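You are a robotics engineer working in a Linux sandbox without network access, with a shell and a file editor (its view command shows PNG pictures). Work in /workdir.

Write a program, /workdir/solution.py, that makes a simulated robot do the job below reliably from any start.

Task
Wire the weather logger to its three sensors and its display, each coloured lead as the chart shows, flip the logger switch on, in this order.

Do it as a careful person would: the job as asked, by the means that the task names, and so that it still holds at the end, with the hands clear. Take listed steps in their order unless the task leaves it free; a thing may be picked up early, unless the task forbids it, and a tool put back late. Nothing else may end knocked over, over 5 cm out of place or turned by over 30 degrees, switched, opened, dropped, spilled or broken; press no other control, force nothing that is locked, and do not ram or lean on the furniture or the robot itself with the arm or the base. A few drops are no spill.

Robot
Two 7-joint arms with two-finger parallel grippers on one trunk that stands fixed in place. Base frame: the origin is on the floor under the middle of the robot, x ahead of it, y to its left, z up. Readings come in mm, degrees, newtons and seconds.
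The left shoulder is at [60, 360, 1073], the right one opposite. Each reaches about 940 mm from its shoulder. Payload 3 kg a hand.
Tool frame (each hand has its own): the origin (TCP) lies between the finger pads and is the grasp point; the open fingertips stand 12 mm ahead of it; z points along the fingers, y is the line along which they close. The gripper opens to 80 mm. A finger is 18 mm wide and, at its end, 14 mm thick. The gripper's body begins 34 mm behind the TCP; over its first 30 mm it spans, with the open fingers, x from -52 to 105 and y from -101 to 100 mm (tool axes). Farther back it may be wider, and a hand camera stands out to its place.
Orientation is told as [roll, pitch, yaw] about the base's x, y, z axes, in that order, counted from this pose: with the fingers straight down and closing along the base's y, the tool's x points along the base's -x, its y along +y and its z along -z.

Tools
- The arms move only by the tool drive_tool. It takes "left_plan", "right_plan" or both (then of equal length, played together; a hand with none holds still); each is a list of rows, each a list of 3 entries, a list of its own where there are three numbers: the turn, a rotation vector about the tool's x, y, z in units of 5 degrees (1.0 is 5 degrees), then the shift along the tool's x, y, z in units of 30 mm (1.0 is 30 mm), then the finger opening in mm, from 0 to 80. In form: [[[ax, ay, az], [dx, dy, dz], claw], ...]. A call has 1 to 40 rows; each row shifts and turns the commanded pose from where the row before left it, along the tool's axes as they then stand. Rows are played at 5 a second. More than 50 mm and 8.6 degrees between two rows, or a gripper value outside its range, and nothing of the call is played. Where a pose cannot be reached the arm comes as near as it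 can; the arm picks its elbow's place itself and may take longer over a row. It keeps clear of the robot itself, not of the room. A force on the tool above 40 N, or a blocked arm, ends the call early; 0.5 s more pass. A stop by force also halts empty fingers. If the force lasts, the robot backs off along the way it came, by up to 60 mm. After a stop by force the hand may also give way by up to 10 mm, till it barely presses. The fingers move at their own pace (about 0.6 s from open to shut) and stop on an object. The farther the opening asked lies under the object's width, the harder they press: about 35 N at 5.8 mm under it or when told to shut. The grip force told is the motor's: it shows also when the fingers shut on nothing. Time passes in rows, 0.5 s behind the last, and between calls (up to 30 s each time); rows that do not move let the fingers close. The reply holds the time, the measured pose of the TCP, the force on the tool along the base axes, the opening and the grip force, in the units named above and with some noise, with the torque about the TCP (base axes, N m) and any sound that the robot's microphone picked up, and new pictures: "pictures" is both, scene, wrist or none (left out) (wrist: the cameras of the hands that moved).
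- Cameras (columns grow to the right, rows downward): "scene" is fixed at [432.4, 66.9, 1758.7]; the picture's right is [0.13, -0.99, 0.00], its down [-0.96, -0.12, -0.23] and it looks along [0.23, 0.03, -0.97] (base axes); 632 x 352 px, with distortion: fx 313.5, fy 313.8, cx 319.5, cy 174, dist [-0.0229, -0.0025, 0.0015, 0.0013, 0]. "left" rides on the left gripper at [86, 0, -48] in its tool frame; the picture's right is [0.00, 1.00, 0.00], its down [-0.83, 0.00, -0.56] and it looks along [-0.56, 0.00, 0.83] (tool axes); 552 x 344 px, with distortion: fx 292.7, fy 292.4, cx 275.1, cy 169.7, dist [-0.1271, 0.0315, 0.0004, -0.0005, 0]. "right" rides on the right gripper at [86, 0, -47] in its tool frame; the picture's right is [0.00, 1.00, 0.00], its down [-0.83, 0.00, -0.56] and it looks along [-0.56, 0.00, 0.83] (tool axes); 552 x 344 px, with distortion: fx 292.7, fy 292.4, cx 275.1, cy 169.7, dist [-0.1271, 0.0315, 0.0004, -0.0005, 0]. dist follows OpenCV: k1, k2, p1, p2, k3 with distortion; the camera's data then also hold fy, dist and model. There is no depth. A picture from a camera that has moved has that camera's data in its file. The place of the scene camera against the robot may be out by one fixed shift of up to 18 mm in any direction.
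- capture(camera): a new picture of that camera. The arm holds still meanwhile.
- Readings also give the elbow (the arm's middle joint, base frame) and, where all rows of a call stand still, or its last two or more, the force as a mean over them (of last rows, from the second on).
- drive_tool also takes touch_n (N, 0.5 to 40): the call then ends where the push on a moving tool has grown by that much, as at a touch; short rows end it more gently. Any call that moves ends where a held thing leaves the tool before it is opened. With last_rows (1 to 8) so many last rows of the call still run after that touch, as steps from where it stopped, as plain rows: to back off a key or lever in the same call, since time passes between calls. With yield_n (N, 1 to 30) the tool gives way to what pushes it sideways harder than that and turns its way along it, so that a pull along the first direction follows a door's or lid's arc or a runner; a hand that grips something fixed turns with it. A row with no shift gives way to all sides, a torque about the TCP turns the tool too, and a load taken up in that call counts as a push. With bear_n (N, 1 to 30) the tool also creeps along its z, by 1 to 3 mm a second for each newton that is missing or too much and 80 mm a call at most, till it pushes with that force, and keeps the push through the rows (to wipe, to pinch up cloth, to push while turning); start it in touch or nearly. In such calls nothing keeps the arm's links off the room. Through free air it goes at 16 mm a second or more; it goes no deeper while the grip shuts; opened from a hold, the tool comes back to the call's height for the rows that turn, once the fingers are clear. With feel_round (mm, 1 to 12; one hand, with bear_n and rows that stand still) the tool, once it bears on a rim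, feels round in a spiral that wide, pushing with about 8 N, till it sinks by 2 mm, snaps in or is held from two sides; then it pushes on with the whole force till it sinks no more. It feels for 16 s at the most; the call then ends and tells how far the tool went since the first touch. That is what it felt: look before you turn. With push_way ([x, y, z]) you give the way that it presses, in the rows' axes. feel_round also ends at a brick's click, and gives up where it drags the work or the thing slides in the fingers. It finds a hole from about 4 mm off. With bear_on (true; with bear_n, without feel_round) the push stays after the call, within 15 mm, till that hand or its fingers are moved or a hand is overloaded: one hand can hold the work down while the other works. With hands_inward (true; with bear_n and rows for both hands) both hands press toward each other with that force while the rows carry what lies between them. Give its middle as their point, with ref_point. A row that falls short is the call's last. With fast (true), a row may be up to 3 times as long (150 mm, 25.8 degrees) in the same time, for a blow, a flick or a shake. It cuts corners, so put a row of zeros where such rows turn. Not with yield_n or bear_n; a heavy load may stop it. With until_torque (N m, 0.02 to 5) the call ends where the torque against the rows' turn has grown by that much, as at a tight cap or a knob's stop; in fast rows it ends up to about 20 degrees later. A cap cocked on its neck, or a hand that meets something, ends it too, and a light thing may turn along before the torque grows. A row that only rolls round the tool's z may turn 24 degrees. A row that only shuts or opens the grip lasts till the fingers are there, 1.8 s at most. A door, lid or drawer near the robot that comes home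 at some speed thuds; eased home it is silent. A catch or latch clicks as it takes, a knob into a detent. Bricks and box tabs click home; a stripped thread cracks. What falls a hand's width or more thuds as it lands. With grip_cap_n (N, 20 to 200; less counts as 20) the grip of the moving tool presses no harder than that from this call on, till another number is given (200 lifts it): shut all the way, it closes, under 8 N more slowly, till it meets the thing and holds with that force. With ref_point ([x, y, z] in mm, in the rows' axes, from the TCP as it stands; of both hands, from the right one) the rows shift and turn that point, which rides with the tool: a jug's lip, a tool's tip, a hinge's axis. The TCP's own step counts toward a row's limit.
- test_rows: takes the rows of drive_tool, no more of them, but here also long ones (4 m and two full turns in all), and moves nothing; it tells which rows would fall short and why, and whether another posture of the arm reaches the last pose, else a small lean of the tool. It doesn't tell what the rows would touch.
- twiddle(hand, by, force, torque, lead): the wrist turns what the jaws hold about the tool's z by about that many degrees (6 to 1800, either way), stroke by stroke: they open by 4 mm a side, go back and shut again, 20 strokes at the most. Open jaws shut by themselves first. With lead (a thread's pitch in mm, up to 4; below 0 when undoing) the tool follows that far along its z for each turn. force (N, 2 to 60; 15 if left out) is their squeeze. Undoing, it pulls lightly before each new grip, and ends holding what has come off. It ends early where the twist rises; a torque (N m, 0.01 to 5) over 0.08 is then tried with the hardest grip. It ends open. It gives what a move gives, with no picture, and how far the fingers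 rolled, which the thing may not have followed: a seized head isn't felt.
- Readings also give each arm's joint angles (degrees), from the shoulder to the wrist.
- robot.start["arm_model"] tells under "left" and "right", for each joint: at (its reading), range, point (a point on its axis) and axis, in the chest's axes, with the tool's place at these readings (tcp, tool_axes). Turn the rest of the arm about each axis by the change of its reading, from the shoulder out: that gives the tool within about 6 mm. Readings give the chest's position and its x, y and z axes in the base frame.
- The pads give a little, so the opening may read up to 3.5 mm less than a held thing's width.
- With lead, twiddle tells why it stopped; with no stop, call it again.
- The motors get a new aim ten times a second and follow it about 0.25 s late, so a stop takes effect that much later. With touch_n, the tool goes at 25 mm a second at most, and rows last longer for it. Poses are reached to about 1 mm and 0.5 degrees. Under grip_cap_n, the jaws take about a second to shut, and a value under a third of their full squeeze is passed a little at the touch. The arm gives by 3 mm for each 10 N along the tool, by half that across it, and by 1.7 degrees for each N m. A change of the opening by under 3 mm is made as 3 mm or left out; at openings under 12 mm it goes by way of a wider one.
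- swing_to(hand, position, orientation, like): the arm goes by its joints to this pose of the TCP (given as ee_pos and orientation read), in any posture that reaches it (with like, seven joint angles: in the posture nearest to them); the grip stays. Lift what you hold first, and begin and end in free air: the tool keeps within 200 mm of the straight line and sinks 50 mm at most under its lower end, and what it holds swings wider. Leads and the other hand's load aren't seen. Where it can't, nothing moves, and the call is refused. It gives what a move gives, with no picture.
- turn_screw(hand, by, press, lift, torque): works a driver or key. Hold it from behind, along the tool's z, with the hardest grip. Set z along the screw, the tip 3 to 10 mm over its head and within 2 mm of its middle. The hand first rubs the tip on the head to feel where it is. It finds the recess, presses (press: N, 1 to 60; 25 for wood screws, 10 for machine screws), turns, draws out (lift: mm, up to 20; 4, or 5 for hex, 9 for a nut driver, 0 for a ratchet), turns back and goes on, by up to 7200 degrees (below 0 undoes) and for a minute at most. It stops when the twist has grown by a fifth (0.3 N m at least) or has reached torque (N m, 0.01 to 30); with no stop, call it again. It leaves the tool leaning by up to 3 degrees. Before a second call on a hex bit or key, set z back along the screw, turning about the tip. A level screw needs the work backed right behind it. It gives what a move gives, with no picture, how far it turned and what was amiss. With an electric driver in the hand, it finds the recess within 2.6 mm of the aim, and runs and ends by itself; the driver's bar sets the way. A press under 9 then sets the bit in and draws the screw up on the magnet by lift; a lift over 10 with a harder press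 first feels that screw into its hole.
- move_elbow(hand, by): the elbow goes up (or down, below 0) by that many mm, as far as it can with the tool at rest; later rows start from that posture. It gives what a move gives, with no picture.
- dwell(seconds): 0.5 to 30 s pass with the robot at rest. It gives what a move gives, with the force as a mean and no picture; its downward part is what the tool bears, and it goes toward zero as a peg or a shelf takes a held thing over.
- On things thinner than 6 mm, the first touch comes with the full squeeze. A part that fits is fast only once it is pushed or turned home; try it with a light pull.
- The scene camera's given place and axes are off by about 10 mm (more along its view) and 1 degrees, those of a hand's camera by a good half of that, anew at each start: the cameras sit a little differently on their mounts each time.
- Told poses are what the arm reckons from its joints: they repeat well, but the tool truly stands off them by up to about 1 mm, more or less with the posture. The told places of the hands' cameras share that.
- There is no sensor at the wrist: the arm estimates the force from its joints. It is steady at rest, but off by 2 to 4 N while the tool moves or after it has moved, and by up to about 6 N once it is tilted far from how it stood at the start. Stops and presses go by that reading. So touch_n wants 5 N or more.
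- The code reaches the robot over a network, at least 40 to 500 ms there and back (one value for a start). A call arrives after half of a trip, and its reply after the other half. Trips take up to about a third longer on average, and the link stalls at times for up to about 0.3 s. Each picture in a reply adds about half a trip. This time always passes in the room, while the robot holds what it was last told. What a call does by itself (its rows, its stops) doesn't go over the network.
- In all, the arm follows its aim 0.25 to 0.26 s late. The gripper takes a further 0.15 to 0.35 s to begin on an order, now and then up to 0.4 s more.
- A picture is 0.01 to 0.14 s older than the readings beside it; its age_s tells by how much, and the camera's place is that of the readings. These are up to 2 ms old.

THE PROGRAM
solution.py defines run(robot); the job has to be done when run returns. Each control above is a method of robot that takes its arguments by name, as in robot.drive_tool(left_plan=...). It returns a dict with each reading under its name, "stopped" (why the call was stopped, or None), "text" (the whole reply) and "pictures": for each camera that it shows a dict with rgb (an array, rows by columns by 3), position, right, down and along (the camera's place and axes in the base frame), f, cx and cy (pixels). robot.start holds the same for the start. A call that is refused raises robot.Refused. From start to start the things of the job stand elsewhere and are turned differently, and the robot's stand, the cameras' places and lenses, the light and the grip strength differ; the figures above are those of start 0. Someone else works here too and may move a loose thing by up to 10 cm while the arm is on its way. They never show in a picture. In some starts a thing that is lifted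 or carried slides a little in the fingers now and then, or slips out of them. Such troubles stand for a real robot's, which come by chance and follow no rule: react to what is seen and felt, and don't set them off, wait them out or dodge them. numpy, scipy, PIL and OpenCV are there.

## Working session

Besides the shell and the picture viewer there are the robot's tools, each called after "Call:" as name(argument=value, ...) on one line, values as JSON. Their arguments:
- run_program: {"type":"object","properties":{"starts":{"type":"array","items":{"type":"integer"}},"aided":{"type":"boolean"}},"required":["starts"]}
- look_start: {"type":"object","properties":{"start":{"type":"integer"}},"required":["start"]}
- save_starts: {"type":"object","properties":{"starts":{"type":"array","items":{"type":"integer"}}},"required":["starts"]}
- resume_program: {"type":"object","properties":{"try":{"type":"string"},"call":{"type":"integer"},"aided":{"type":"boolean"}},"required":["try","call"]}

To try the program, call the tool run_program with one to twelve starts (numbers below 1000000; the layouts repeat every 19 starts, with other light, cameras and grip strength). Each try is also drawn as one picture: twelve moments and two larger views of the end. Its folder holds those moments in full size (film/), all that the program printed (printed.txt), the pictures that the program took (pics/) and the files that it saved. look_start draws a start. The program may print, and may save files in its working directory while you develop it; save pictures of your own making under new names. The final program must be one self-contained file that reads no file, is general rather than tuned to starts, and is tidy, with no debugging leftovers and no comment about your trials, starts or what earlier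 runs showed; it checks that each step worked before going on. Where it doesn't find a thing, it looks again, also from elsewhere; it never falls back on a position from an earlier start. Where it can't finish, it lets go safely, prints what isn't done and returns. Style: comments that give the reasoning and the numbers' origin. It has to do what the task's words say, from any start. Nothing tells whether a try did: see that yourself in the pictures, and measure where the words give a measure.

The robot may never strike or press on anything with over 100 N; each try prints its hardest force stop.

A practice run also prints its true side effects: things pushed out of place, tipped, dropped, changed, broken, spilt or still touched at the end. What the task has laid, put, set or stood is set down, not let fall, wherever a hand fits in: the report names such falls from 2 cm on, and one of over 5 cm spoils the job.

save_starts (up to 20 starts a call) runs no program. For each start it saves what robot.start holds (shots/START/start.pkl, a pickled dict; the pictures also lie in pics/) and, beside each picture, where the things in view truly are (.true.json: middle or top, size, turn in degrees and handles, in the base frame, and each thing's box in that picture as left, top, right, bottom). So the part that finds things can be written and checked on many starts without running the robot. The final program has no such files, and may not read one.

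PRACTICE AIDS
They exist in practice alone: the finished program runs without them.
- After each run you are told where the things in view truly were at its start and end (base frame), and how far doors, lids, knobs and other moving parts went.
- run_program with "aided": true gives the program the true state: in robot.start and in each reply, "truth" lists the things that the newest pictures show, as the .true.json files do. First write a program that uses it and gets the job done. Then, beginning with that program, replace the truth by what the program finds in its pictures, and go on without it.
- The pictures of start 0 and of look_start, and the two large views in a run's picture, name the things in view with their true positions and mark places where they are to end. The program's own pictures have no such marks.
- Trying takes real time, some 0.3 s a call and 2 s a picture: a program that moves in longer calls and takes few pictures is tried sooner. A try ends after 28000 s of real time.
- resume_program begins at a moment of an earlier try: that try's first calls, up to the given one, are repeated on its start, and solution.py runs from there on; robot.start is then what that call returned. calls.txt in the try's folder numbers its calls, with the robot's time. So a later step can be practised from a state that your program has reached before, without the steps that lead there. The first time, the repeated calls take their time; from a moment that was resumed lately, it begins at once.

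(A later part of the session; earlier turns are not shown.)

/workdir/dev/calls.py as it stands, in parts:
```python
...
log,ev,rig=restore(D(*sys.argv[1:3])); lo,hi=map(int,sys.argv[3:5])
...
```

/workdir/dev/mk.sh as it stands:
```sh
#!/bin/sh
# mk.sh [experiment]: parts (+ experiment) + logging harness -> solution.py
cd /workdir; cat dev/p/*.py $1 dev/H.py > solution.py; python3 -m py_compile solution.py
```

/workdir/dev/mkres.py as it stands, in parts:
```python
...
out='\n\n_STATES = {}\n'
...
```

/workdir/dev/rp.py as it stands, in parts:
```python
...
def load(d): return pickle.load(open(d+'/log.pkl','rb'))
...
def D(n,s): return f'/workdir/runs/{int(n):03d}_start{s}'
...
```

View /workdir/runs/030_start193/film.png

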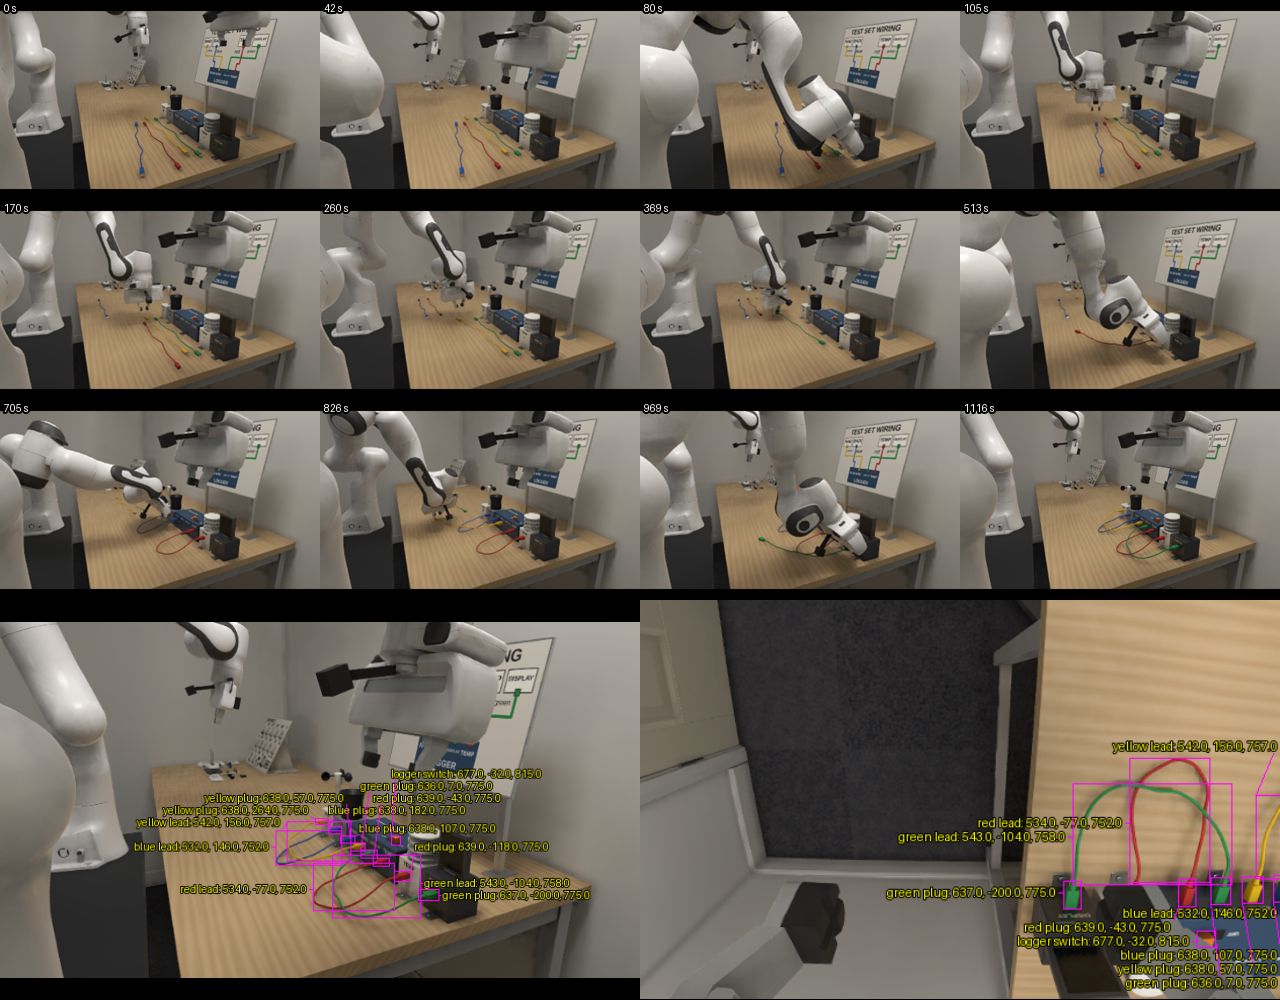

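```bash
cd /workdir && cat dev/H.py dev/e.sh dev/ev.py dev/calls.py && sh dev/mk.sh
```

```text
# ======== dev harness
import pickle as _pk, time as _tm
class _Log:
    def __init__(s, robot):
        s._r = robot; s.start = robot.start; s.Refused = robot.Refused; s.log = [('start', {}, s._slim(robot.start), '')]; s.ev = []
    def _slim(s, r):
        r = dict(r); r.pop('arm_model', None); return r
    def __getattr__(s, name):
        def f(**kw):
            import sys
            fr = sys._getframe(1); st = []
            while fr and fr.f_code.co_name != 'run':
                if fr.f_code.co_name[0] not in '<_': st.append(fr.f_code.co_name)
                fr = fr.f_back
            r = getattr(s._r, name)(**kw); s.log.append((name, kw, s._slim(r), '/'.join(st[::-1]))); return r
        return f
def _plain(x):
    if isinstance(x, Arm): return x.side
    if isinstance(x, Scene): return ('scene', _plain(x.plugs))
    if isinstance(x, (list, tuple)): return [_plain(y) for y in x]
    if isinstance(x, dict): return {k: _plain(v) for k, v in x.items()}
    if isinstance(x, np.ndarray): return x.round(2).tolist() if x.size < 50 else '..'
    if isinstance(x, (float, np.floating)): return round(float(x), 2)
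    if isinstance(x, (bool, np.bool_)): return bool(x)
    if isinstance(x, (str, int, type(None))): return x
    return '.'
def _trace(name):
    g = globals()[name]
    def _f(*a, **k):
        global _RIG
        if isinstance(a[0], Rig): _RIG = a[0]
        e = [name, len(LOG.log), _plain(a), None, None]; LOG.ev.append(e)
        try:
            r = g(*a, **k); e[3] = _plain(r); return r
        except Exception as x:
            e[3] = 'EXC ' + str(x); raise
        finally: e[4] = len(LOG.log)
    globals()[name] = _f
for _n in 'find_logger survey choose_grasp measure pick shift_plug rake_plug push_home plug_in fetch switch_on standing_out knob_travel tow_plug pull_apart'.split():
    if _n in globals(): _trace(_n)
_run = run
def run(robot):
    global LOG
    LOG = _Log(robot); t0 = _tm.time()
    try: _run(LOG)
    finally:
        _pk.dump(LOG.log, open('log.pkl', 'wb'))
        _pk.dump((LOG.ev, _RIG.frame, [(a.mount, a.tint) for a in _RIG.arms]), open('ev.pkl', 'wb'))
#!/bin/sh
# e.sh run start [lo hi]: short events
python3 /workdir/dev/ev.py "$@" 2>&1 | grep -v '^   grasp\|measure [a-z](\| False$' | uniq -f1 | cut -c1-170
"""ev.py run start [from to]: events"""
from rp import *
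log,ev,rig=restore(D(*sys.argv[1:3])); lo,hi=(map(int,sys.argv[3:5]) if len(sys.argv)>3 else (0,1e9))
for n,i,a,r,j in ev:
    if not lo<=i<=hi: continue
    if n=='survey' and not isinstance(r,str): print(i,'survey',' '.join(ps(p) for p in sorted(r[1],key=lambda p:(p[0],p[2]))))
    elif n=='choose_grasp': print('   grasp',r and r[:2])
    elif n=='measure' and not isinstance(r,str):
        T=true_plugs(log[j-1][2].get('truth'),rig.frame); print('   measure',ps(r),'err',perr(Plug(*r[:5]),T))
    elif n in('shift_plug','rake_plug','plug_in','tow_plug'): print(i,n,ps(a[2]),*([np.int32(a[-1][:3])] if n=='shift_plug' and np.ndim(a[-1])==1 else []),r)
    elif n=='push_home': print(i,n,a[1],r,j-i,'calls',[l[2]['heard'] for l in log[i:j] if l[2].get('heard')])
    elif n not in('pick','fetch','find_logger'): print(i,n,r)
"""calls.py run start from to"""
from rp import *
log,ev,rig=restore(D(*sys.argv[1:3])); lo,hi=map(int,sys.argv[3:5])
np.set_printoptions(precision=1)
for i,(n,kw,r,st) in enumerate(log):
    if 'left_ee_pos' in r: rig.reply=r
    if not lo<=i<=hi: continue
    st='/'.join([s for s in st.split('/') if s not in('drive','move','picture')][-2:])
    if n=='drive_tool':
        for a in rig.arms:
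            if a.side+'_plan' in kw: print(i,st,a.side[0],a.pose,'F',a.force,'o',a.opening,r['stopped'] or '',r.get('heard') or '',*([np.int32(r[a.side+'_joint angles'])] if len(sys.argv)>5 else []))
    elif n=='test_rows': print(i,st,r['text'][:150])
    else: print(i,st,n)
```

Call:
run_program(starts=[193,197], aided=true)

```text
start 193: the program ran to its end; ended at 1090 s after 498 calls; force stops 0; side effects: none; picture: runs/031_start193/film.png
truly, at the start (base frame, mm): blue lead middle [422.0, 26.0, 733.0]; blue plug middle [475.0, 222.0, 736.0], turned -15.0 degrees; blue plug middle [370.0, -171.0, 736.0], turned 165.0 degrees; red lead middle [503.0, 10.0, 733.0]; red plug middle [516.0, 213.0, 736.0], turned -4.0 degrees; red plug middle [489.0, -194.0, 736.0], turned 176.0 degrees; yellow lead middle [557.0, 79.0, 733.0]; yellow plug middle [555.0, 282.0, 736.0], turned 0.0 degrees; yellow plug middle [558.0, -125.0, 736.0], turned -180.0 degrees; green lead middle [598.0, 50.0, 733.0]; green plug middle [598.0, 252.0, 735.0], turned 0.0 degrees; green plug middle [598.0, -151.0, 735.0], turned 180.0 degrees; logger switch middle [677.0, -10.0, 815.0], slid to 0.0 (shut 0.0, open 22.0)
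truly, at the end (base frame, mm): blue lead middle [532.0, 146.0, 752.0]; blue plug middle [638.0, 182.0, 775.0], turned -91.0 degrees; blue plug middle [638.0, 107.0, 775.0], turned -90.0 degrees; red lead middle [534.0, -77.0, 752.0]; red plug middle [639.0, -43.0, 775.0], turned -90.0 degrees; red plug middle [639.0, -118.0, 775.0], turned -90.0 degrees; yellow lead middle [542.0, 156.0, 758.0]; yellow plug middle [638.0, 264.0, 775.0], turned -90.0 degrees; yellow plug middle [638.0, 57.0, 775.0], turned -90.0 degrees; green lead middle [542.0, -103.0, 757.0]; green plug middle [636.0, 8.0, 775.0], turned -90.0 degrees; green plug middle [637.0, -200.0, 775.0], turned -90.0 degrees; logger switch middle [677.0, -32.0, 815.0], slid to 22.0 (shut 0.0, open 22.0)
truly, parts that move: logger switch slides from 0 (shut) to 22 (open) mm: 0 at the start, 0 to 22 on the way, 22 at the end
Done: all eight plugs are home and the logger is on.

start 197: the program ran to its end; ended at 1216 s after 521 calls; force stops 0; side effects: none; picture: runs/031_start197/film.png
truly, at the start (base frame, mm): blue lead middle [557.0, 77.0, 733.0]; blue plug middle [545.0, 280.0, 736.0], turned 3.0 degrees; blue plug middle [569.0, -127.0, 736.0], turned -177.0 degrees; red lead middle [599.0, 136.0, 733.0]; red plug middle [592.0, 340.0, 736.0], turned 2.0 degrees; red plug middle [606.0, -67.0, 736.0], turned -178.0 degrees; yellow lead middle [652.0, 96.0, 733.0]; yellow plug middle [652.0, 300.0, 736.0], turned 0.0 degrees; yellow plug middle [652.0, -107.0, 736.0], turned -180.0 degrees; green lead middle [691.0, 76.0, 733.0]; green plug middle [683.0, 278.0, 735.0], turned 2.0 degrees; green plug middle [697.0, -125.0, 735.0], turned -178.0 degrees; logger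 switch middle [777.0, 40.0, 815.0], slid to 0.0 (shut 0.0, open 22.0)
truly, at the end (base frame, mm): blue lead middle [632.0, 196.0, 752.0]; blue plug middle [738.0, 232.0, 775.0], turned -90.0 degrees; blue plug middle [738.0, 157.0, 775.0], turned -90.0 degrees; red lead middle [634.0, -27.0, 752.0]; red plug middle [739.0, 7.0, 775.0], turned -90.0 degrees; red plug middle [739.0, -68.0, 775.0], turned -90.0 degrees; yellow lead middle [642.0, 206.0, 758.0]; yellow plug middle [738.0, 314.0, 775.0], turned -90.0 degrees; yellow plug middle [738.0, 107.0, 775.0], turned -90.0 degrees; green lead middle [642.0, -53.0, 758.0]; green plug middle [736.0, 57.0, 775.0], turned -90.0 degrees; green plug middle [737.0, -150.0, 775.0], turned -90.0 degrees; logger switch middle [777.0, 18.0, 815.0], slid to 22.0 (shut 0.0, open 22.0)
truly, parts that move: logger switch slides from 0 (shut) to 22 (open) mm: 0 at the start, 0 to 22 on the way, 22 at the end
Setback: the yellow plug is not held by its sides (opening 0.0 mm)
Done: all eight plugs are home and the logger is on.
```

```bash
cd /workdir/dev && cat > cmp.py <<'EOF'
"""cmp.py runA runB start: align an unlogged run's calls with a logged one's"""
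import sys, difflib, pickle
a,b,s=sys.argv[1:4]
def rd(r):
    L=[l.split() for l in open(f'../runs/{r}_start{s}/calls.txt')]
    t=[0]+[float(l[1]) for l in L]
    return [(l[3],t[i+1]-t[i]) for i,l in enumerate(L)]
A,B=rd(a),rd(b); log=pickle.load(open(f'../runs/{b}_start{s}/log.pkl','rb'))
import numpy as np
n,m=len(A),len(B); D=np.zeros((n+1,m+1)); D[:,0]=np.arange(n+1); D[0]=np.arange(m+1)
c=lambda i,j: 3 if A[i][0]!=B[j][0] else min(1.5,abs(A[i][1]-B[j][1])/1.5)
for i in range(n):
    for j in range(m): D[i+1,j+1]=min(D[i,j]+c(i,j),D[i,j+1]+1,D[i+1,j]+1)
i,j=n,m; out=[]
while i and j:
    if abs(D[i,j]-D[i-1,j-1]-c(i-1,j-1))<1e-9:
        if c(i-1,j-1)>0.6 and A[i-1][0]=='drive_tool' or log[j][3].count('push/'): out.append(f'{i} {A[i-1][1]:.1f} ~ {j} {B[j-1][1]:.1f} {log[j][3][-60:]}')
        i-=1;j-=1
    elif abs(D[i,j]-D[i-1,j]-1)<1e-9: out.append(f'{i} {A[i-1][1]:.1f} {A[i-1][0]} EXTRA after {log[j][3][-60:]}'); i-=1
    else: out.append(f'   missing {j} {log[j][3][-60:]}'); j-=1
print('\n'.join(out[::-1]))
EOF
python3 cmp.py 030 031 193; cat mkres.py; python3 calls.py 031 193 0 600 | grep -E "push" | cut -c1-200
```

```text
55 1.1 drive_tool EXTRA after clear_front/survey/travel/move/drive
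60 1.1 drive_tool EXTRA after ont/lay_aside/pull_to_lane/shift_plug/pick/travel/move/drive
   missing 142 clear_front/survey/travel/move/drive
   missing 143 clear_front/survey/look/picture
   missing 144 clear_front/survey/rest/move/drive
   missing 145 clear_front/survey/travel/move/drive
   missing 146 clear_front/survey/look/picture
   missing 147 clear_front/survey/rest/move/drive
185 3.7 drive_tool EXTRA after wire_all/wire_lead/attempt/rest/move/drive
186 1.1 drive_tool EXTRA after wire_all/wire_lead/attempt/rest/move/drive
   missing 211 wire_all/wire_lead/plug_in/push_home/move/drive
214 4.0 ~ 217 4.0 ire_all/wire_lead/plug_in/push_home/press_in/push/move/drive
239 1.1 drive_tool EXTRA after wire_all/wire_lead/plug_in/push_home/move/drive
240 1.1 drive_tool EXTRA after wire_all/wire_lead/plug_in/push_home/move/drive
241 1.1 drive_tool EXTRA after wire_all/wire_lead/plug_in/push_home/move/drive
244 4.0 ~ 244 3.9 ire_all/wire_lead/plug_in/push_home/press_in/push/move/drive
260 1.1 drive_tool EXTRA after wire_all/wire_lead/plug_in/pick/move/drive
261 1.1 drive_tool EXTRA after wire_all/wire_lead/plug_in/pick/move/drive
262 1.1 drive_tool EXTRA after wire_all/wire_lead/plug_in/pick/move/drive
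272 1.0 drive_tool EXTRA after wire_all/wire_lead/plug_in/push_home/move/drive
273 1.1 drive_tool EXTRA after wire_all/wire_lead/plug_in/push_home/move/drive
274 1.2 drive_tool EXTRA after wire_all/wire_lead/plug_in/push_home/move/drive
276 3.6 ~ 270 3.6 ire_all/wire_lead/plug_in/push_home/press_in/push/move/drive
292 4.7 ~ 286 2.7 wire_all/wire_lead/plug_in/pick/move/drive
310 3.8 ~ 304 3.9 ire_all/wire_lead/plug_in/push_home/press_in/push/move/drive
328 1.1 drive_tool EXTRA after wire_all/wire_lead/plug_in/pick/move/drive
329 1.2 drive_tool EXTRA after wire_all/wire_lead/plug_in/pick/move/drive
330 1.1 drive_tool EXTRA after wire_all/wire_lead/plug_in/pick/move/drive
340 1.2 drive_tool EXTRA after wire_all/wire_lead/plug_in/push_home/move/drive
341 1.1 drive_tool EXTRA after wire_all/wire_lead/plug_in/push_home/move/drive
342 1.1 drive_tool EXTRA after wire_all/wire_lead/plug_in/push_home/move/drive
343 1.1 drive_tool EXTRA after wire_all/wire_lead/plug_in/push_home/move/drive
344 2.2 drive_tool EXTRA after wire_all/wire_lead/plug_in/push_home/move/drive
345 1.1 drive_tool EXTRA after wire_all/wire_lead/plug_in/push_home/move/drive
346 1.0 drive_tool EXTRA after wire_all/wire_lead/plug_in/push_home/move/drive
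347 2.0 drive_tool EXTRA after wire_all/wire_lead/plug_in/push_home/move/drive
348 1.1 drive_tool EXTRA after wire_all/wire_lead/plug_in/push_home/move/drive
349 1.1 drive_tool EXTRA after wire_all/wire_lead/plug_in/push_home/move/drive
351 1.1 drive_tool EXTRA after wire_all/wire_lead/plug_in/push_home/settle/move/drive
352 1.1 drive_tool EXTRA after wire_all/wire_lead/plug_in/push_home/settle/move/drive
353 1.1 drive_tool EXTRA after wire_all/wire_lead/plug_in/push_home/settle/move/drive
355 3.5 ~ 333 3.5 ire_all/wire_lead/plug_in/push_home/press_in/push/move/drive
   missing 361 wire_all/wire_lead/plug_in/push_home/move/drive
   missing 362 wire_all/wire_lead/plug_in/push_home/settle/move/drive
   missing 363 wire_all/wire_lead/plug_in/push_home/settle/move/drive
   missing 365 wire_all/wire_lead/plug_in/push_home/settle/move/drive
385 3.8 ~ 367 3.7 ire_all/wire_lead/plug_in/push_home/press_in/push/move/drive
386 1.5 ~ 368 1.5 ire_all/wire_lead/plug_in/push_home/press_in/push/move/drive
428 1.1 drive_tool EXTRA after wire_all/wire_lead/plug_in/carry/move/drive
430 1.2 drive_tool EXTRA after wire_all/wire_lead/plug_in/carry/move/drive
433 2.7 ~ 413 1.5 wire_all/wire_lead/plug_in/carry/move/drive
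   missing 418 wire_all/wire_lead/plug_in/push_home/settle/move/drive
439 3.1 ~ 420 3.1 ire_all/wire_lead/plug_in/push_home/press_in/push/move/drive
440 1.3 ~ 421 1.5 ire_all/wire_lead/plug_in/push_home/press_in/push/move/drive
474 3.1 ~ 455 3.1 ire_all/wire_lead/plug_in/push_home/press_in/push/move/drive
475 1.5 ~ 456 1.3 ire_all/wire_lead/plug_in/push_home/press_in/push/move/drive
507 5.3 ~ 488 5.3 switch_on/push_knob/push/move/drive
508 1.4 ~ 489 1.3 switch_on/push_knob/push/move/drive
   missing 492 switch_on/attempt/rest/move/drive
   missing 493 switch_on/attempt/rest/move/drive
   missing 494 switch_on/attempt/rest/swing
   missing 495 switch_on/attempt/rest/move/drive
"""mkres.py run start call [stage]: experiment file that goes on with the job from a moment of an earlier try"""
from rp import *
out='\n\n_STATES = {}\n'
for arg in sys.argv[1:]:
    run,s,call=arg.split(':'); log,ev,rig=restore(D(run,s)); t=[l[2] for l in log[:int(call)+1] if 'left_ee_pos' in l[2]][-1]['time']
    out+='_STATES[%r] = (%r, %r)\n'%(t,rig.frame.tolist(),[(a.mount.tolist(),np.array(a.tint).tolist()) for a in rig.arms])
out+='''
def run(robot):
    global _RIG
    rig = _RIG = Rig(robot)
    frame, arms = _STATES[min(_STATES, key=lambda t: abs(t - robot.start['time']))]
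    rig.frame = np.array(frame)
    for a, (m, t) in zip(rig.arms, arms): a.mount, a.tint = np.array(m), np.array(t)
    wiring = {c: np.array([[0, d, 45.], [0, p, 45.]]) for c, d, p in (('yellow', 232, 25), ('blue', 150, 75), ('red', -150, -75), ('green', -232, -25))}
    try:
        rig.wired = {seated_plug(c, s): 3 for c in wiring for s in wiring[c]}
        for a in rig.arms: rest(a)
        if not check_sockets(rig, wiring): clear_front(rig)
        wire_all(rig, wiring); print('wired')
    except Trouble as t: print('FAILED', t)
'''
open('/workdir/dev/e12.py','w').write(out)
211 plug_in/push_home r [ -39.  -150.4   56.    32.     0.2] F [-2.2 -0.2 -2.2] o 11.2  
212 push_home/settle r [ -39.  -150.1   56.    32.    -0.3] F [-1.9 -0.8 -1. ] o 11.2  
213 push_home/settle r [ -39.  -150.    56.    32.    -0.4] F [-1.9 -0.7 -1. ] o 11.2  
214 push_home/settle r [ -39.3 -149.7   56.8   32.     0.1] F [-1.2  0.7 -2.5] o 11.2  
215 push_home/settle r [ -39.2 -149.7   56.9   32.     0.1] F [-1.2  0.6 -2.4] o 11.2  
216 plug_in/push_home r [ -31.  -149.6   56.    31.6    0.2] F [-5.1 -1.1 -3.2] o 11.2  
217 press_in/push r [ -20.4 -149.8   57.4   30.7    0.4] F [-4.8 -1.2  2.6] o 11.2 stopped in row 16 (right hand): the force on the tool changed by as much as was asked; the commanded pose now lies on
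241 plug_in/push_home r [-38.8 -74.8  56.5  32.   -0.5] F [-3.5  0.9 -1.2] o 11.2  
242 push_home/settle r [-38.9 -74.8  56.5  31.9   0. ] F [-1.5  0.4  0. ] o 11.2  
243 plug_in/push_home r [-30.3 -74.7  56.   31.9   0.1] F [-5.2  0.9 -1.3] o 11.2  
244 press_in/push r [-20.2 -74.7  56.5  31.1   0.2] F [-3.8  1.6  1. ] o 11.2 stopped in row 16 (right hand): the force on the tool changed by as much as was asked; the commanded pose now lies on the 
268 plug_in/push_home l [-38.   75.1  56.3  32.   -0.1] F [-2.2 -1.7 -0.4] o 13.2  
269 plug_in/push_home l [-29.3  75.   56.1  31.7  -0.3] F [-5.5  0.2  0.6] o 13.2  
270 press_in/push l [-20.5  74.7  55.4  31.4  -0.3] F [-2.9 -1.8 -0.1] o 13.2 stopped in row 14 (left hand): the force on the tool changed by as much as was asked; the commanded pose now lies on the r
298 plug_in/push_home l [-38.3 149.7  55.6  31.9   0.2] F [-2.  -0.2  0.2] o 13.2  
299 push_home/settle l [-38.1 149.7  55.6  31.9   0.1] F [-2.5 -0.3  0.1] o 13.2  
300 push_home/settle l [-38.6 149.4  56.6  31.9   0.1] F [-1.6 -0.4  0. ] o 13.2  
301 push_home/settle l [-37.7 150.6  55.6  32.4  -0.3] F [-1.4 -1.2  0. ] o 13.2  
302 push_home/settle l [-37.9 150.3  56.2  31.9  -0.5] F [-0.8 -0.3 -0.7] o 13.2  
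303 plug_in/push_home l [-29.3 150.2  55.7  31.8  -0.4] F [-4.9 -2.2 -0.4] o 13.2  
304 press_in/push l [-18.9 149.7  56.1  31.1  -0.4] F [-1.4 -1.6 -1.5] o 13.2 stopped in row 15 (left hand): the force on the tool changed by as much as was asked; the commanded pose now lies on the r
330 plug_in/push_home l [-37.6  25.   56.7  32.3  -0.4] F [-1.3 -1.3 -0.6] o 13.2  
331 push_home/settle l [-37.8  24.7  56.6  31.6  -0.2] F [-1.5 -1.5 -0.4] o 13.2  
332 plug_in/push_home l [-28.4  24.7  56.8  31.4  -0.2] F [-3.8 -0.6 -2.8] o 13.2  
333 press_in/push l [-20.7  24.6  55.7  31.   -0.4] F [-2.5 -2.  -3.4] o 13.2 stopped in row 14 (left hand): the force on the tool changed by as much as was asked; the commanded pose now lies on the r
361 plug_in/push_home l [-38.5 232.1  57.7  32.2  -0.2] F [-2.4 -2.  -1.2] o 13.2  
362 push_home/settle l [-38.2 232.3  56.7  31.7  -0.3] F [-2.6 -1.6 -0.4] o 13.2  
363 push_home/settle l [-37.8 231.2  56.5  31.9   0. ] F [-1.7 -1.6  0.3] o 13.2  
364 push_home/settle l [-37.9 232.3  56.   32.1   0.2] F [-0.5 -1.6 -0.5] o 13.2  
365 push_home/settle l [-37.9 232.5  57.   31.9   0. ] F [-1.1 -1.7 -1.6] o 13.2  
366 plug_in/push_home l [-30.5 231.9  56.5  32.   -0.3] F [-5.6 -2.4  0.3] o 13.2  
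367 press_in/push l [-20.9 231.9  56.4  30.9  -0.2] F [-31.8  -0.1   6.3] o 13.2  snap
368 press_in/push l [-20.8 231.9  56.5  30.6   0.1] F [-9.2 -1.1  1.3] o 13.2  
414 plug_in/push_home r [ -34.1 -232.3   57.7   32.4    0. ] F [-2.6  1.7 -2. ] o 15.2  
415 push_home/settle r [ -33.9 -231.5   57.1   31.7    0.2] F [-1.5  0.7  0.3] o 15.2  
416 push_home/settle r [ -33.8 -231.6   57.4   32.1    0. ] F [-2.3  0.9 -0.9] o 15.2  
417 push_home/settle r [ -33.8 -231.5   57.5   32.2    0. ] F [-2.3  1.  -0.9] o 15.2  
418 push_home/settle r [ -34.5 -232.4   57.6   32.2    0. ] F [-2.4  1.9 -0.9] o 15.2  
419 plug_in/push_home r [ -27.2 -232.4   57.3   32.     0. ] F [-8.3  0.9 -2.7] o 15.2  
420 press_in/push r [ -20.4 -231.9   56.8   31.1    0.2] F [-31.    0.6   2.8] o 15.2  snap
421 press_in/push r [ -20.4 -231.9   56.8   30.9    0.2] F [-12.2   1.8   0. ] o 15.2  
449 plug_in/push_home r [-34.4 -24.7  57.8  32.2  -0.2] F [-1.   0.7 -3.2] o 15.2  
450 push_home/settle r [-34.4 -24.7  57.7  32.    0.1] F [-2.6  0.8 -1.4] o 15.2  
451 push_home/settle r [-34.4 -24.7  57.8  32.    0.1] F [-2.5  0.8 -1.5] o 15.2  
452 push_home/settle r [-33.5 -24.7  58.2  31.7  -0.3] F [-1.3  1.9 -2.4] o 15.2  
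453 push_home/settle r [-34.  -24.3  58.   32.    0.1] F [-1.2  0.6 -1.5] o 15.2  
454 plug_in/push_home r [-27.6 -24.5  57.9  31.9   0.1] F [-2.9  1.1 -1.9] o 15.2 stopped in row 10 (right hand): the force on the tool changed by as much as was asked; the commanded pose now lies on 
455 press_in/push r [-20.4 -24.3  57.6  31.4   0.1] F [-21.8  -2.    1.6] o 15.2  snap
456 press_in/push r [-20.4 -24.3  57.6  31.5   0.1] F [-1.1  1.8 -0.9] o 15.2  
486 push_knob/travel l [ 27.7 -18.9 131.5  -0.1 -89.8] F [-0.8 -0.2  1. ] o 0.0  
487 switch_on/push_knob l [ 27.3 -18.7  91.3   0.3 -90.2] F [0.6 0.  2.6] o 0.0  
488 push_knob/push l [ 27.1 -47.1  91.5  -0.3 -89.9] F [-5.7 11.3  2.7] o 0.0  click
489 push_knob/push l [ 27.1 -47.   91.5  -0.1 -89.9] F [-0.2  2.4 -0.4] o 0.0  
490 switch_on/push_knob l [ 27.3 -38.  132.2  -0.  -89.9] F [ 0.5 -0.4 -0.4] o 0.0  
```

```bash
cd /workdir && sed -n '180,190p;286,296p;424,436p' runs/030_start193/calls.txt && cd dev && python3 calls.py 031 193 184 192 j | cut -c1-200; python3 calls.py 031 193 281 290 j| cut -c1-200; python3 calls.py 031 193 403 415 j| cut -c1-200
cat > /workdir/solution.py <<'EOF'
def run(robot):
    s = robot.start
    print({k: s[k] for k in s if k not in ('pictures', 'arm_model', 'text', 'truth')})
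EOF
```

```text
180 456.6 s drive_tool
181 459.2 s drive_tool
182 460.7 s drive_tool
183 462.0 s drive_tool
184 467.3 s drive_tool
185 471.0 s drive_tool
186 472.1 s drive_tool
187 474.9 s swing_to
188 476.0 s drive_tool
189 477.1 s drive_tool
190 477.4 s capture
286 663.1 s drive_tool
287 663.3 s capture
288 666.9 s drive_tool
289 668.8 s test_rows
290 674.1 s drive_tool
291 674.3 s capture
292 679.0 s drive_tool
293 681.8 s drive_tool
294 682.9 s drive_tool
295 684.0 s drive_tool
296 685.1 s drive_tool
424 951.3 s drive_tool
425 954.0 s drive_tool
426 955.2 s drive_tool
427 956.4 s drive_tool
428 957.5 s drive_tool
429 959.0 s drive_tool
430 960.2 s drive_tool
431 962.2 s drive_tool
432 964.9 s drive_tool
433 967.6 s drive_tool
434 969.1 s drive_tool
435 970.5 s drive_tool
436 971.6 s drive_tool
184 shift_plug/carry l [-267.9  -60.1   37.2   -0.   -49.7] F [-0.1  0.4  0.1] o 11.2   [ 83  32 -28 132  39  23 -27]
185 shift_plug/put_down l [-267.3  -60.2   14.2   -0.   -49.7] F [ 0.1 -0.1  1.7] o 11.2   [ 80  35 -24 130  42  21 -29]
186 put_down/grip l [-267.3  -60.2   14.2   -0.   -49.7] F [ 0.  -0.4  1. ] o 20.0   [ 80  35 -24 130  42  21 -29]
187 shift_plug/put_down l [-267.3  -60.    44.    -0.2  -49.7] F [-0.2 -0.9  0. ] o 20.0   [ 84  31 -28 132  37  24 -25]
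188 attempt/rest l [-240.6  500.8  318.1  -14.9    0. ] F [-0.   0.4  0.3] o 20.0   [ 48 -42 -62 136 -37  86   7]
189 rest/swing swing_to
190 attempt/rest l [-239.9  500.1  320.3  -15.2    0. ] F [-0.2  0.1  1.5] o 20.0   [ -5 -18 -17 138 -11  73 -16]
191 survey/travel l [-240.   500.3  319.2  -15.    -0.2] F [-0.2 -0.2  1.7] o 20.0   [ -5 -18 -17 138 -10  73 -16]
192 survey/look capture
281 survey/look capture
282 survey/rest r [-198.8 -370.4  319.8  -15.     0. ] F [-0.3  0.9 -2. ] o 24.0   [ 23 -17 -19 137  -4  74   7]
283 way_in/reaches every row is in reach
284 pick/travel l [-281.1  335.3   97.8   -0.2  119.9] F [-0.1  0.7  1.1] o 26.4   [-24  -3  26 171   9  11 111]
285 measure/look capture
286 plug_in/pick l [-279.1  336.8   41.9   31.9  120.9] F [1.1 0.2 0.9] o 26.4   [-97 -38 122 155  25  32 118]
287 plug_in/pick l [-279.2  337.2   18.    31.9  121.4] F [ 1.  -0.3 -0.4] o 26.4   [-96 -48 125 152  42  34 108]
288 pick/settle l [-278.9  337.3   17.    31.9  121.4] F [ 0.8 -0.5 -0.5] o 26.4   [-95 -49 125 152  43  35 107]
289 pick/settle l [-279.3  336.4   16.8   31.9  120.9] F [ 1.1  0.6 -1. ] o 26.4   [-94 -50 125 152  45  36 105]
290 pick/settle l [-279.3  336.4   16.9   31.9  120.9] F [ 1.1  0.4 -1. ] o 26.4   [-94 -50 125 152  45  36 105]
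403 way_in/reaches every row is in reach
404 pick/travel r [-274.8 -137.4   97.    -0.2  -60.6] F [-0.   1.3 -0.9] o 28.0   [ 22   8  14 155  -6  17 103]
405 measure/look capture
406 plug_in/pick r [-273.2 -136.9   42.    32.2  -60.8] F [-1.2  1.6 -1. ] o 28.0   [106  37 -50 146   0  25 118]
407 plug_in/pick r [-273.2 -136.8   16.9   32.   -60.2] F [-0.2  1.9 -0.5] o 28.0   [108  45 -48 144  16  23 107]
408 pick/grip r [-273.2 -136.8   16.9   32.   -60.2] F [-0.2  1.9 -0.5] o 15.2   [108  45 -48 144  16  23 107]
409 plug_in/carry r [-275.2 -137.4   38.3   32.   -60.7] F [-1.9  2.3 -2.3] o 15.2   [113  44 -54 145  18  26 105]
410 plug_in/carry r [-273.2 -137.5   57.8   -0.1  -61.1] F [-0.9  0.3 -3.2] o 15.2   [ 79  19 -31 150  41  15  69]
411 plug_in/carry r [-227.7 -231.4   58.1    0.3    0. ] F [-1.1  1.4 -1.8] o 15.2   [ 51  16 -20 154  29  11   2]
412 plug_in/carry r [ -88.4 -230.9   57.2   31.9   -0.1] F [-1.7  1.1 -0.3] o 15.2   [ 29  33  -1 141  29 -27  -2]
413 plug_in/carry r [ -45.1 -231.3   57.4   31.7    0.2] F [-1.6  1.8 -1.1] o 15.2   [ 30  35  -5 134  30 -21  -4]
414 plug_in/push_home r [ -34.1 -232.3   57.7   32.4    0. ] F [-2.6  1.7 -2. ] o 15.2   [ 29  36  -5 132  29 -21  -4]
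415 push_home/settle r [ -33.9 -231.5   57.1   31.7    0.2] F [-1.5  0.7  0.3] o 15.2   [ 30  36  -5 132  30 -20  -4]
```

Call:
resume_program(try="030_start193", call=292)

```text
start 193: the program ran to its end; ended at 679 s after 0 calls; force stops 0; side effects: none; picture: runs/032_start193/film.png
truly, at the start (base frame, mm): blue lead middle [422.0, 26.0, 733.0]; blue plug middle [475.0, 222.0, 736.0], turned -15.0 degrees; blue plug middle [370.0, -171.0, 736.0], turned 165.0 degrees; red lead middle [503.0, 10.0, 733.0]; red plug middle [516.0, 213.0, 736.0], turned -4.0 degrees; red plug middle [489.0, -194.0, 736.0], turned 176.0 degrees; yellow lead middle [557.0, 79.0, 733.0]; yellow plug middle [555.0, 282.0, 736.0], turned 0.0 degrees; yellow plug middle [558.0, -125.0, 736.0], turned -180.0 degrees; green lead middle [598.0, 50.0, 733.0]; green plug middle [598.0, 252.0, 735.0], turned 0.0 degrees; green plug middle [598.0, -151.0, 735.0], turned 180.0 degrees; logger switch middle [677.0, -10.0, 815.0], slid to 0.0 (shut 0.0, open 22.0)
truly, at the end (base frame, mm): blue lead middle [482.0, 214.0, 745.0]; blue plug middle [366.0, 378.0, 736.0], turned 31.0 degrees; blue plug middle [638.0, 107.0, 775.0], turned -90.0 degrees; red lead middle [533.0, -79.0, 753.0]; red plug middle [639.0, -43.0, 775.0], turned -90.0 degrees; red plug middle [639.0, -118.0, 775.0], turned -90.0 degrees; yellow lead middle [505.0, 610.0, 733.0]; yellow plug middle [499.0, 813.0, 736.0], turned -1.0 degrees; yellow plug middle [519.0, 408.0, 736.0], turned -176.0 degrees; green lead middle [577.0, 611.0, 733.0]; green plug middle [570.0, 812.0, 735.0], turned 0.0 degrees; green plug middle [589.0, 410.0, 735.0], turned -177.0 degrees; logger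 switch middle [677.0, -10.0, 815.0], slid to 0.0 (shut 0.0, open 22.0)
truly, parts that move: logger switch slides from 0 (shut) to 22 (open) mm: 0 at the start, 0 to 0 on the way, 0 at the end
{'stopped': None, 'time': 679.0, 'left_ee_pos': [370.0, 369.6, 771.0], 'left_orientation': [0.2, -31.9, 120.7], 'left_ft_force': [0.9, -0.3, 0.4], 'left_torque': [-0.15, 0.11, 0.25], 'left_opening': 26.4, 'left_gripper_force': 0.0, 'left_joint angles': [-76.8, -73.4, 113.6, 151.0, 66.7, 59.9, 90.9], 'left_elbow': [61.9, 39.0, 1131.8], 'right_ee_pos': [449.6, -338.1, 1048.5], 'right_orientation': [0.0, 15.0, -0.2], 'right_ft_force': [0.1, 0.1, -2.4], 'right_torque': [0.13, 0.08, -0.11], 'right_opening': 24.0, 'right_gripper_force': 0.0, 'right_joint angles': [24.5, -18.1, -20.4, 138.0, -4.9, 74.0, 8.0], 'right_elbow': [50.1, -396.1, 1397.1], "left joints allow a turn about the tool's z of": [360.0, -30.0], 'chest position': [-0.3, 0.0, 1073.0], 'chest axes': [[1.0, 0.0, 0.0], [0.0, 1.0, -0.0001], [0.0, 0.0001, 1.0]]}
```

```bash
cd /workdir && cp solution.py dev/probe.py && cp dev/solution_030.py solution.py
```

```text
(no output)
```

```bash
cd /workdir && cp dev/probe.py solution.py; sed -n '184,190p' runs/031_start193/calls.txt
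```

```text
184 458.8 s drive_tool
185 461.4 s drive_tool
186 462.9 s drive_tool
187 464.2 s drive_tool
188 469.8 s drive_tool
189 472.2 s swing_to
190 473.3 s drive_tool
```

Call:
resume_program(try="030_start193", call=184)

```text
start 193: the program ran to its end; ended at 467 s after 0 calls; force stops 0; side effects: none; picture: runs/033_start193/film.png
truly, at the start (base frame, mm): blue lead middle [422.0, 26.0, 733.0]; blue plug middle [475.0, 222.0, 736.0], turned -15.0 degrees; blue plug middle [370.0, -171.0, 736.0], turned 165.0 degrees; red lead middle [503.0, 10.0, 733.0]; red plug middle [516.0, 213.0, 736.0], turned -4.0 degrees; red plug middle [489.0, -194.0, 736.0], turned 176.0 degrees; yellow lead middle [557.0, 79.0, 733.0]; yellow plug middle [555.0, 282.0, 736.0], turned 0.0 degrees; yellow plug middle [558.0, -125.0, 736.0], turned -180.0 degrees; green lead middle [598.0, 50.0, 733.0]; green plug middle [598.0, 252.0, 735.0], turned 0.0 degrees; green plug middle [598.0, -151.0, 735.0], turned 180.0 degrees; logger switch middle [677.0, -10.0, 815.0], slid to 0.0 (shut 0.0, open 22.0)
truly, at the end (base frame, mm): blue lead middle [357.0, 610.0, 733.0]; blue plug middle [361.0, 814.0, 736.0], turned -1.0 degrees; blue plug middle [355.0, 407.0, 736.0], turned -179.0 degrees; red lead middle [351.0, 161.0, 733.0]; red plug middle [381.0, 362.0, 736.0], turned -9.0 degrees; red plug middle [380.0, -33.0, 736.0], turned -149.0 degrees; yellow lead middle [505.0, 610.0, 733.0]; yellow plug middle [499.0, 813.0, 736.0], turned -1.0 degrees; yellow plug middle [519.0, 408.0, 736.0], turned -176.0 degrees; green lead middle [577.0, 611.0, 733.0]; green plug middle [570.0, 812.0, 735.0], turned 0.0 degrees; green plug middle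 [589.0, 410.0, 735.0], turned -177.0 degrees; logger switch middle [677.0, -10.0, 815.0], slid to 0.0 (shut 0.0, open 22.0)
truly, parts that move: logger switch slides from 0 (shut) to 22 (open) mm: 0 at the start, 0 to 0 on the way, 0 at the end
{'stopped': None, 'time': 467.3, 'left_ee_pos': [410.4, 533.5, 1046.0], 'left_orientation': [-0.3, 15.0, -0.2], 'left_ft_force': [0.3, -0.8, 0.4], 'left_torque': [0.0, 0.0, 0.03], 'left_opening': 20.0, 'left_gripper_force': 0.0, 'left_joint angles': [48.6, -42.6, -63.0, 136.3, -37.1, 86.1, 7.4], 'left_elbow': [-8.1, 548.0, 1330.8], 'right_ee_pos': [448.0, -338.5, 1048.9], 'right_orientation': [0.0, 15.1, -0.1], 'right_ft_force': [-0.2, 0.1, -1.7], 'right_torque': [0.09, -0.03, -0.04], 'right_opening': 50.0, 'right_gripper_force': 0.0, 'right_joint angles': [-6.3, -17.3, 8.6, 138.2, 3.1, 74.1, 0.5], 'right_elbow': [45.1, -346.1, 1399.1], "left joints allow a turn about the tool's z of": [240.0, -130.0], 'chest position': [-0.2, 0.0, 1073.0], 'chest axes': [[1.0, 0.0001, -0.0001], [-0.0001, 1.0, 0.0], [0.0001, 0.0, 1.0]]}
```

```bash
cd /workdir && cp dev/solution_030.py solution.py
```

```text
(no output)
```

```bash
cd /workdir/dev && sed -e "s/if c(i-1,j-1)>0.6 and A\[i-1\]\[0\]=='drive_tool' or log\[j\]\[3\].count('push\/')/if c(i-1,j-1)>0.16 and A[i-1][0] in ('drive_tool','swing_to')/" cmp.py > cmp2.py && python3 cmp2.py 030 031 193 | grep '~'
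```

```text
10 1.9 ~ 10 2.6 calibrate/look_both/move_both/drive
13 2.8 ~ 13 3.4 calibrate/look_both/move_both/drive
16 5.8 ~ 16 5.1 calibrate/look_both/move_both/drive
22 8.2 ~ 22 7.5 rest/move/drive
23 5.9 ~ 23 5.0 rest/swing
112 6.3 ~ 110 6.0 ont/lay_aside/pull_to_lane/shift_plug/pick/travel/move/drive
155 2.7 ~ 159 2.4 _front/lay_aside/pull_to_lane/shift_plug/put_down/move/drive
156 2.1 ~ 160 1.7 _front/lay_aside/pull_to_lane/shift_plug/put_down/grip/drive
164 3.8 ~ 168 3.0 wire_all/wire_lead/survey/travel/move/drive
184 5.3 ~ 188 5.6 wire_all/wire_lead/attempt/rest/move/drive
187 2.8 ~ 189 2.4 wire_all/wire_lead/attempt/rest/swing
292 4.7 ~ 286 2.7 wire_all/wire_lead/plug_in/pick/move/drive
316 3.5 ~ 310 3.0 wire_all/wire_lead/attempt/rest/swing
409 19.2 ~ 391 19.5 wire_all/wire_lead/fetch/shift_plug/carry/move/drive
426 1.2 ~ 408 1.7 wire_all/wire_lead/plug_in/pick/grip/drive
429 1.5 ~ 410 1.9 wire_all/wire_lead/plug_in/carry/move/drive
431 2.0 ~ 411 2.9 wire_all/wire_lead/plug_in/carry/move/drive
433 2.7 ~ 413 1.5 wire_all/wire_lead/plug_in/carry/move/drive
435 1.4 ~ 415 1.1 wire_all/wire_lead/plug_in/push_home/settle/move/drive
441 1.7 ~ 422 2.1 wire_all/wire_lead/plug_in/let_go/grip/drive
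476 2.2 ~ 457 1.7 wire_all/wire_lead/plug_in/let_go/grip/drive
510 5.6 ~ 491 4.9 switch_on/attempt/rest/move/drive
```

```bash
cd /workdir && cat > dev/probe.py <<'EOF'
def run(robot):
    s = robot.start
    print(s['stopped'], {k: s[k] for k in s if k.endswith(('ee_pos', 'ft_force', 'joint angles', 'elbow', 'orientation')) or k == 'heard'})
EOF
cp dev/probe.py solution.py; cd dev; python3 calls.py 031 193 7 24 j | cut -c1-170; python3 calls.py 031 193 148 162 j | cut -c1-170
```

```text
7 look_both/move_both l [-155.9  136.5  161.8   22.     0.1] F [-1.1 -1.9  0.5] o 80.0   [-19   5  37 148 -61  11  76]
7 look_both/move_both r [-156.8 -132.7  161.4   22.     0.1] F [0.2 0.7 0.2] o 80.0   [ -6   9  33 142 -60  16  82]
8 look_both/look capture
9 look_both/look capture
10 look_both/move_both l [-105.2  266.   126.5   22.1    0.1] F [-1.4 -0.6 -0.5] o 80.0   [-26  15  23 142 -78   4  73]
10 look_both/move_both r [-106.9   -3.5  126.3   21.8    0.1] F [-0.3 -1.9  0. ] o 80.0   [  8  31  31 118 -64  30  88]
11 look_both/look capture
12 look_both/look capture
13 look_both/move_both l [-107.7    7.8  126.3   22.1    0.1] F [-1.1 -1.2  0.9] o 80.0   [ -3  27  36 126 -70  27  89]
13 look_both/move_both r [-106.5 -263.7  127.4   21.8    0.1] F [-1.5  0.4 -0.4] o 80.0   [-15  15  21 141 -74   7  77]
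14 look_both/look capture
15 look_both/look capture
16 look_both/move_both l [-329.9  177.3   96.8  -22.    -0.1] F [1.  0.6 0.8] o 80.0   [-63  18  82 160 -17  39  36]
16 look_both/move_both r [-329.7  -92.8   94.7  -21.8   -0.2] F [ 0.1  0.3 -2.4] o 80.0   [-20  24  59 146 -11  39  50]
17 look_both/look capture
18 look_both/look capture
19 look_both/move_both l [-350.5  206.3   96.4  -22.    -0.1] F [ 1.1 -0.3  0.7] o 80.0   [-79  18  93 165 -19  39  35]
19 look_both/move_both r [-350.5  -64.2   96.3  -21.9   -0.1] F [ 0.4  0.1 -0.9] o 80.0   [-15  25  59 145 -10  38  54]
20 look_both/look capture
21 look_both/look capture
22 rest l [-240.7  501.2  319.4  -15.1    0.1] F [-0.4  0.6  0.8] o 80.0   [-124   52  114  135  -43   93   14]
23 rest/swing swing_to
24 rest l [-239.9  500.1  320.   -15.1    0.3] F [-0.2  0.4  0.3] o 80.0   [ -5 -18 -17 138 -11  73 -16]
148 way_in/reaches left hand would fall short: row 11 (row 11: joint 1, 2 at its end (1 is at the shoulder); short by 23.0 mm and 2.0 degrees; another posture of the arm
149 way_in/reaches every row is in reach
150 pick/travel l [-136.4  201.5   93.7   -0.   123.5] F [0.2 0.1 1. ] o 28.0   [ 56  20 -36 141  28  24 118]
151 measure/look capture
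152 shift_plug/pick l [-136.8  200.6   39.4   -0.   123.4] F [-0.8 -0.7  1.4] o 28.0   [ 54  30 -31 137  45  21 106]
153 shift_plug/pick l [-136.1  199.7   14.1   -0.1  123. ] F [-0.8  0.5  0.4] o 28.0   [ 50  34 -27 135  49  20 102]
154 pick/grip l [-136.1  199.7   14.2   -0.1  123. ] F [-0.7  0.4  0.4] o 15.2   [ 50  34 -27 135  49  20 102]
155 shift_plug/carry l [-138.   201.1   35.5   -0.1  123.5] F [-0.5 -1.  -0.8] o 15.2   [ 53  30 -30 137  46  21 105]
156 shift_plug/carry l [-137.4  309.3   36.5    0.1  123.5] F [-0.9 -1.7 -0.3] o 15.2   [ 42  29 -31 140  47  19  91]
157 shift_plug/carry l [-79.8 399.9  35.7   0.2 123.5] F [ 0.2 -1.2 -0.2] o 15.2   [ 30  35 -33 129  45  26  84]
158 shift_plug/carry l [-78.6 780.9  34.1  -0.5  89.7] F [-0.1 -0.2  0.5] o 15.2   [-16  54 -29  90  34  45  28]
159 shift_plug/put_down l [-78.5 780.4  15.1  -0.2  89.8] F [-0.4 -0.4  0.3] o 15.2   [-16  56 -29  90  37  43  27]
160 put_down/grip l [-78.4 780.4  15.2  -0.2  89.8] F [-0.4 -0.4  0.4] o 24.0   [-16  56 -29  90  37  43  27]
161 shift_plug/put_down l [-78.6 780.2  44.7  -0.2  89.8] F [-0.5  0.1 -0.6] o 24.0   [-15  53 -31  91  36  45  27]
162 attempt/rest l [-240.9  501.7  320.9  -14.9   -0.1] F [0.7 0.9 1.2] o 24.0   [  9 -21 -31 138 -15  74 -12]
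```

Call:
resume_program(try="030_start193", call=155)

```text
start 193: the program ran to its end; ended at 394 s after 0 calls; force stops 0; side effects: ts green lead a is still touched; picture: runs/034_start193/film.png
truly, at the start (base frame, mm): blue lead middle [422.0, 26.0, 733.0]; blue plug middle [475.0, 222.0, 736.0], turned -15.0 degrees; blue plug middle [370.0, -171.0, 736.0], turned 165.0 degrees; red lead middle [503.0, 10.0, 733.0]; red plug middle [516.0, 213.0, 736.0], turned -4.0 degrees; red plug middle [489.0, -194.0, 736.0], turned 176.0 degrees; yellow lead middle [557.0, 79.0, 733.0]; yellow plug middle [555.0, 282.0, 736.0], turned 0.0 degrees; yellow plug middle [558.0, -125.0, 736.0], turned -180.0 degrees; green lead middle [598.0, 50.0, 733.0]; green plug middle [598.0, 252.0, 735.0], turned 0.0 degrees; green plug middle [598.0, -151.0, 735.0], turned 180.0 degrees; logger switch middle [677.0, -10.0, 815.0], slid to 0.0 (shut 0.0, open 22.0)
truly, at the end (base frame, mm): blue lead middle [357.0, 610.0, 733.0]; blue plug middle [361.0, 814.0, 736.0], turned -1.0 degrees; blue plug middle [355.0, 407.0, 736.0], turned -179.0 degrees; red lead middle [430.0, 612.0, 733.0]; red plug middle [429.0, 815.0, 736.0], turned 0.0 degrees; red plug middle [436.0, 408.0, 736.0], turned -177.0 degrees; yellow lead middle [505.0, 610.0, 733.0]; yellow plug middle [499.0, 813.0, 736.0], turned -1.0 degrees; yellow plug middle [519.0, 408.0, 736.0], turned -176.0 degrees; green lead middle [577.0, 611.0, 732.0]; green plug middle [570.0, 812.0, 736.0], turned 0.0 degrees; green plug middle [589.0, 410.0, 735.0], turned -177.0 degrees; logger switch middle [677.0, -10.0, 815.0], slid to 0.0 (shut 0.0, open 22.0)
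truly, parts that move: logger switch slides from 0 (shut) to 22 (open) mm: 0 at the start, 0 to 0 on the way, 0 at the end
None {'left_ee_pos': [570.2, 811.6, 745.3], 'left_orientation': [-0.3, -0.1, 90.0], 'left_ft_force': [-1.6, -1.0, 5.2], 'left_joint angles': [-17.6, 55.6, -27.5, 90.9, 34.9, 41.9, 28.8], 'left_elbow': [336.9, 488.0, 1190.8], 'right_ee_pos': [448.3, -339.6, 1049.3], 'right_orientation': [0.1, 15.0, -0.1], 'right_ft_force': [-1.3, 0.1, 0.1], 'right_joint angles': [-5.8, -17.3, 8.0, 138.2, 3.0, 74.0, 0.4], 'right_elbow': [45.1, -347.1, 1399.1]}
```

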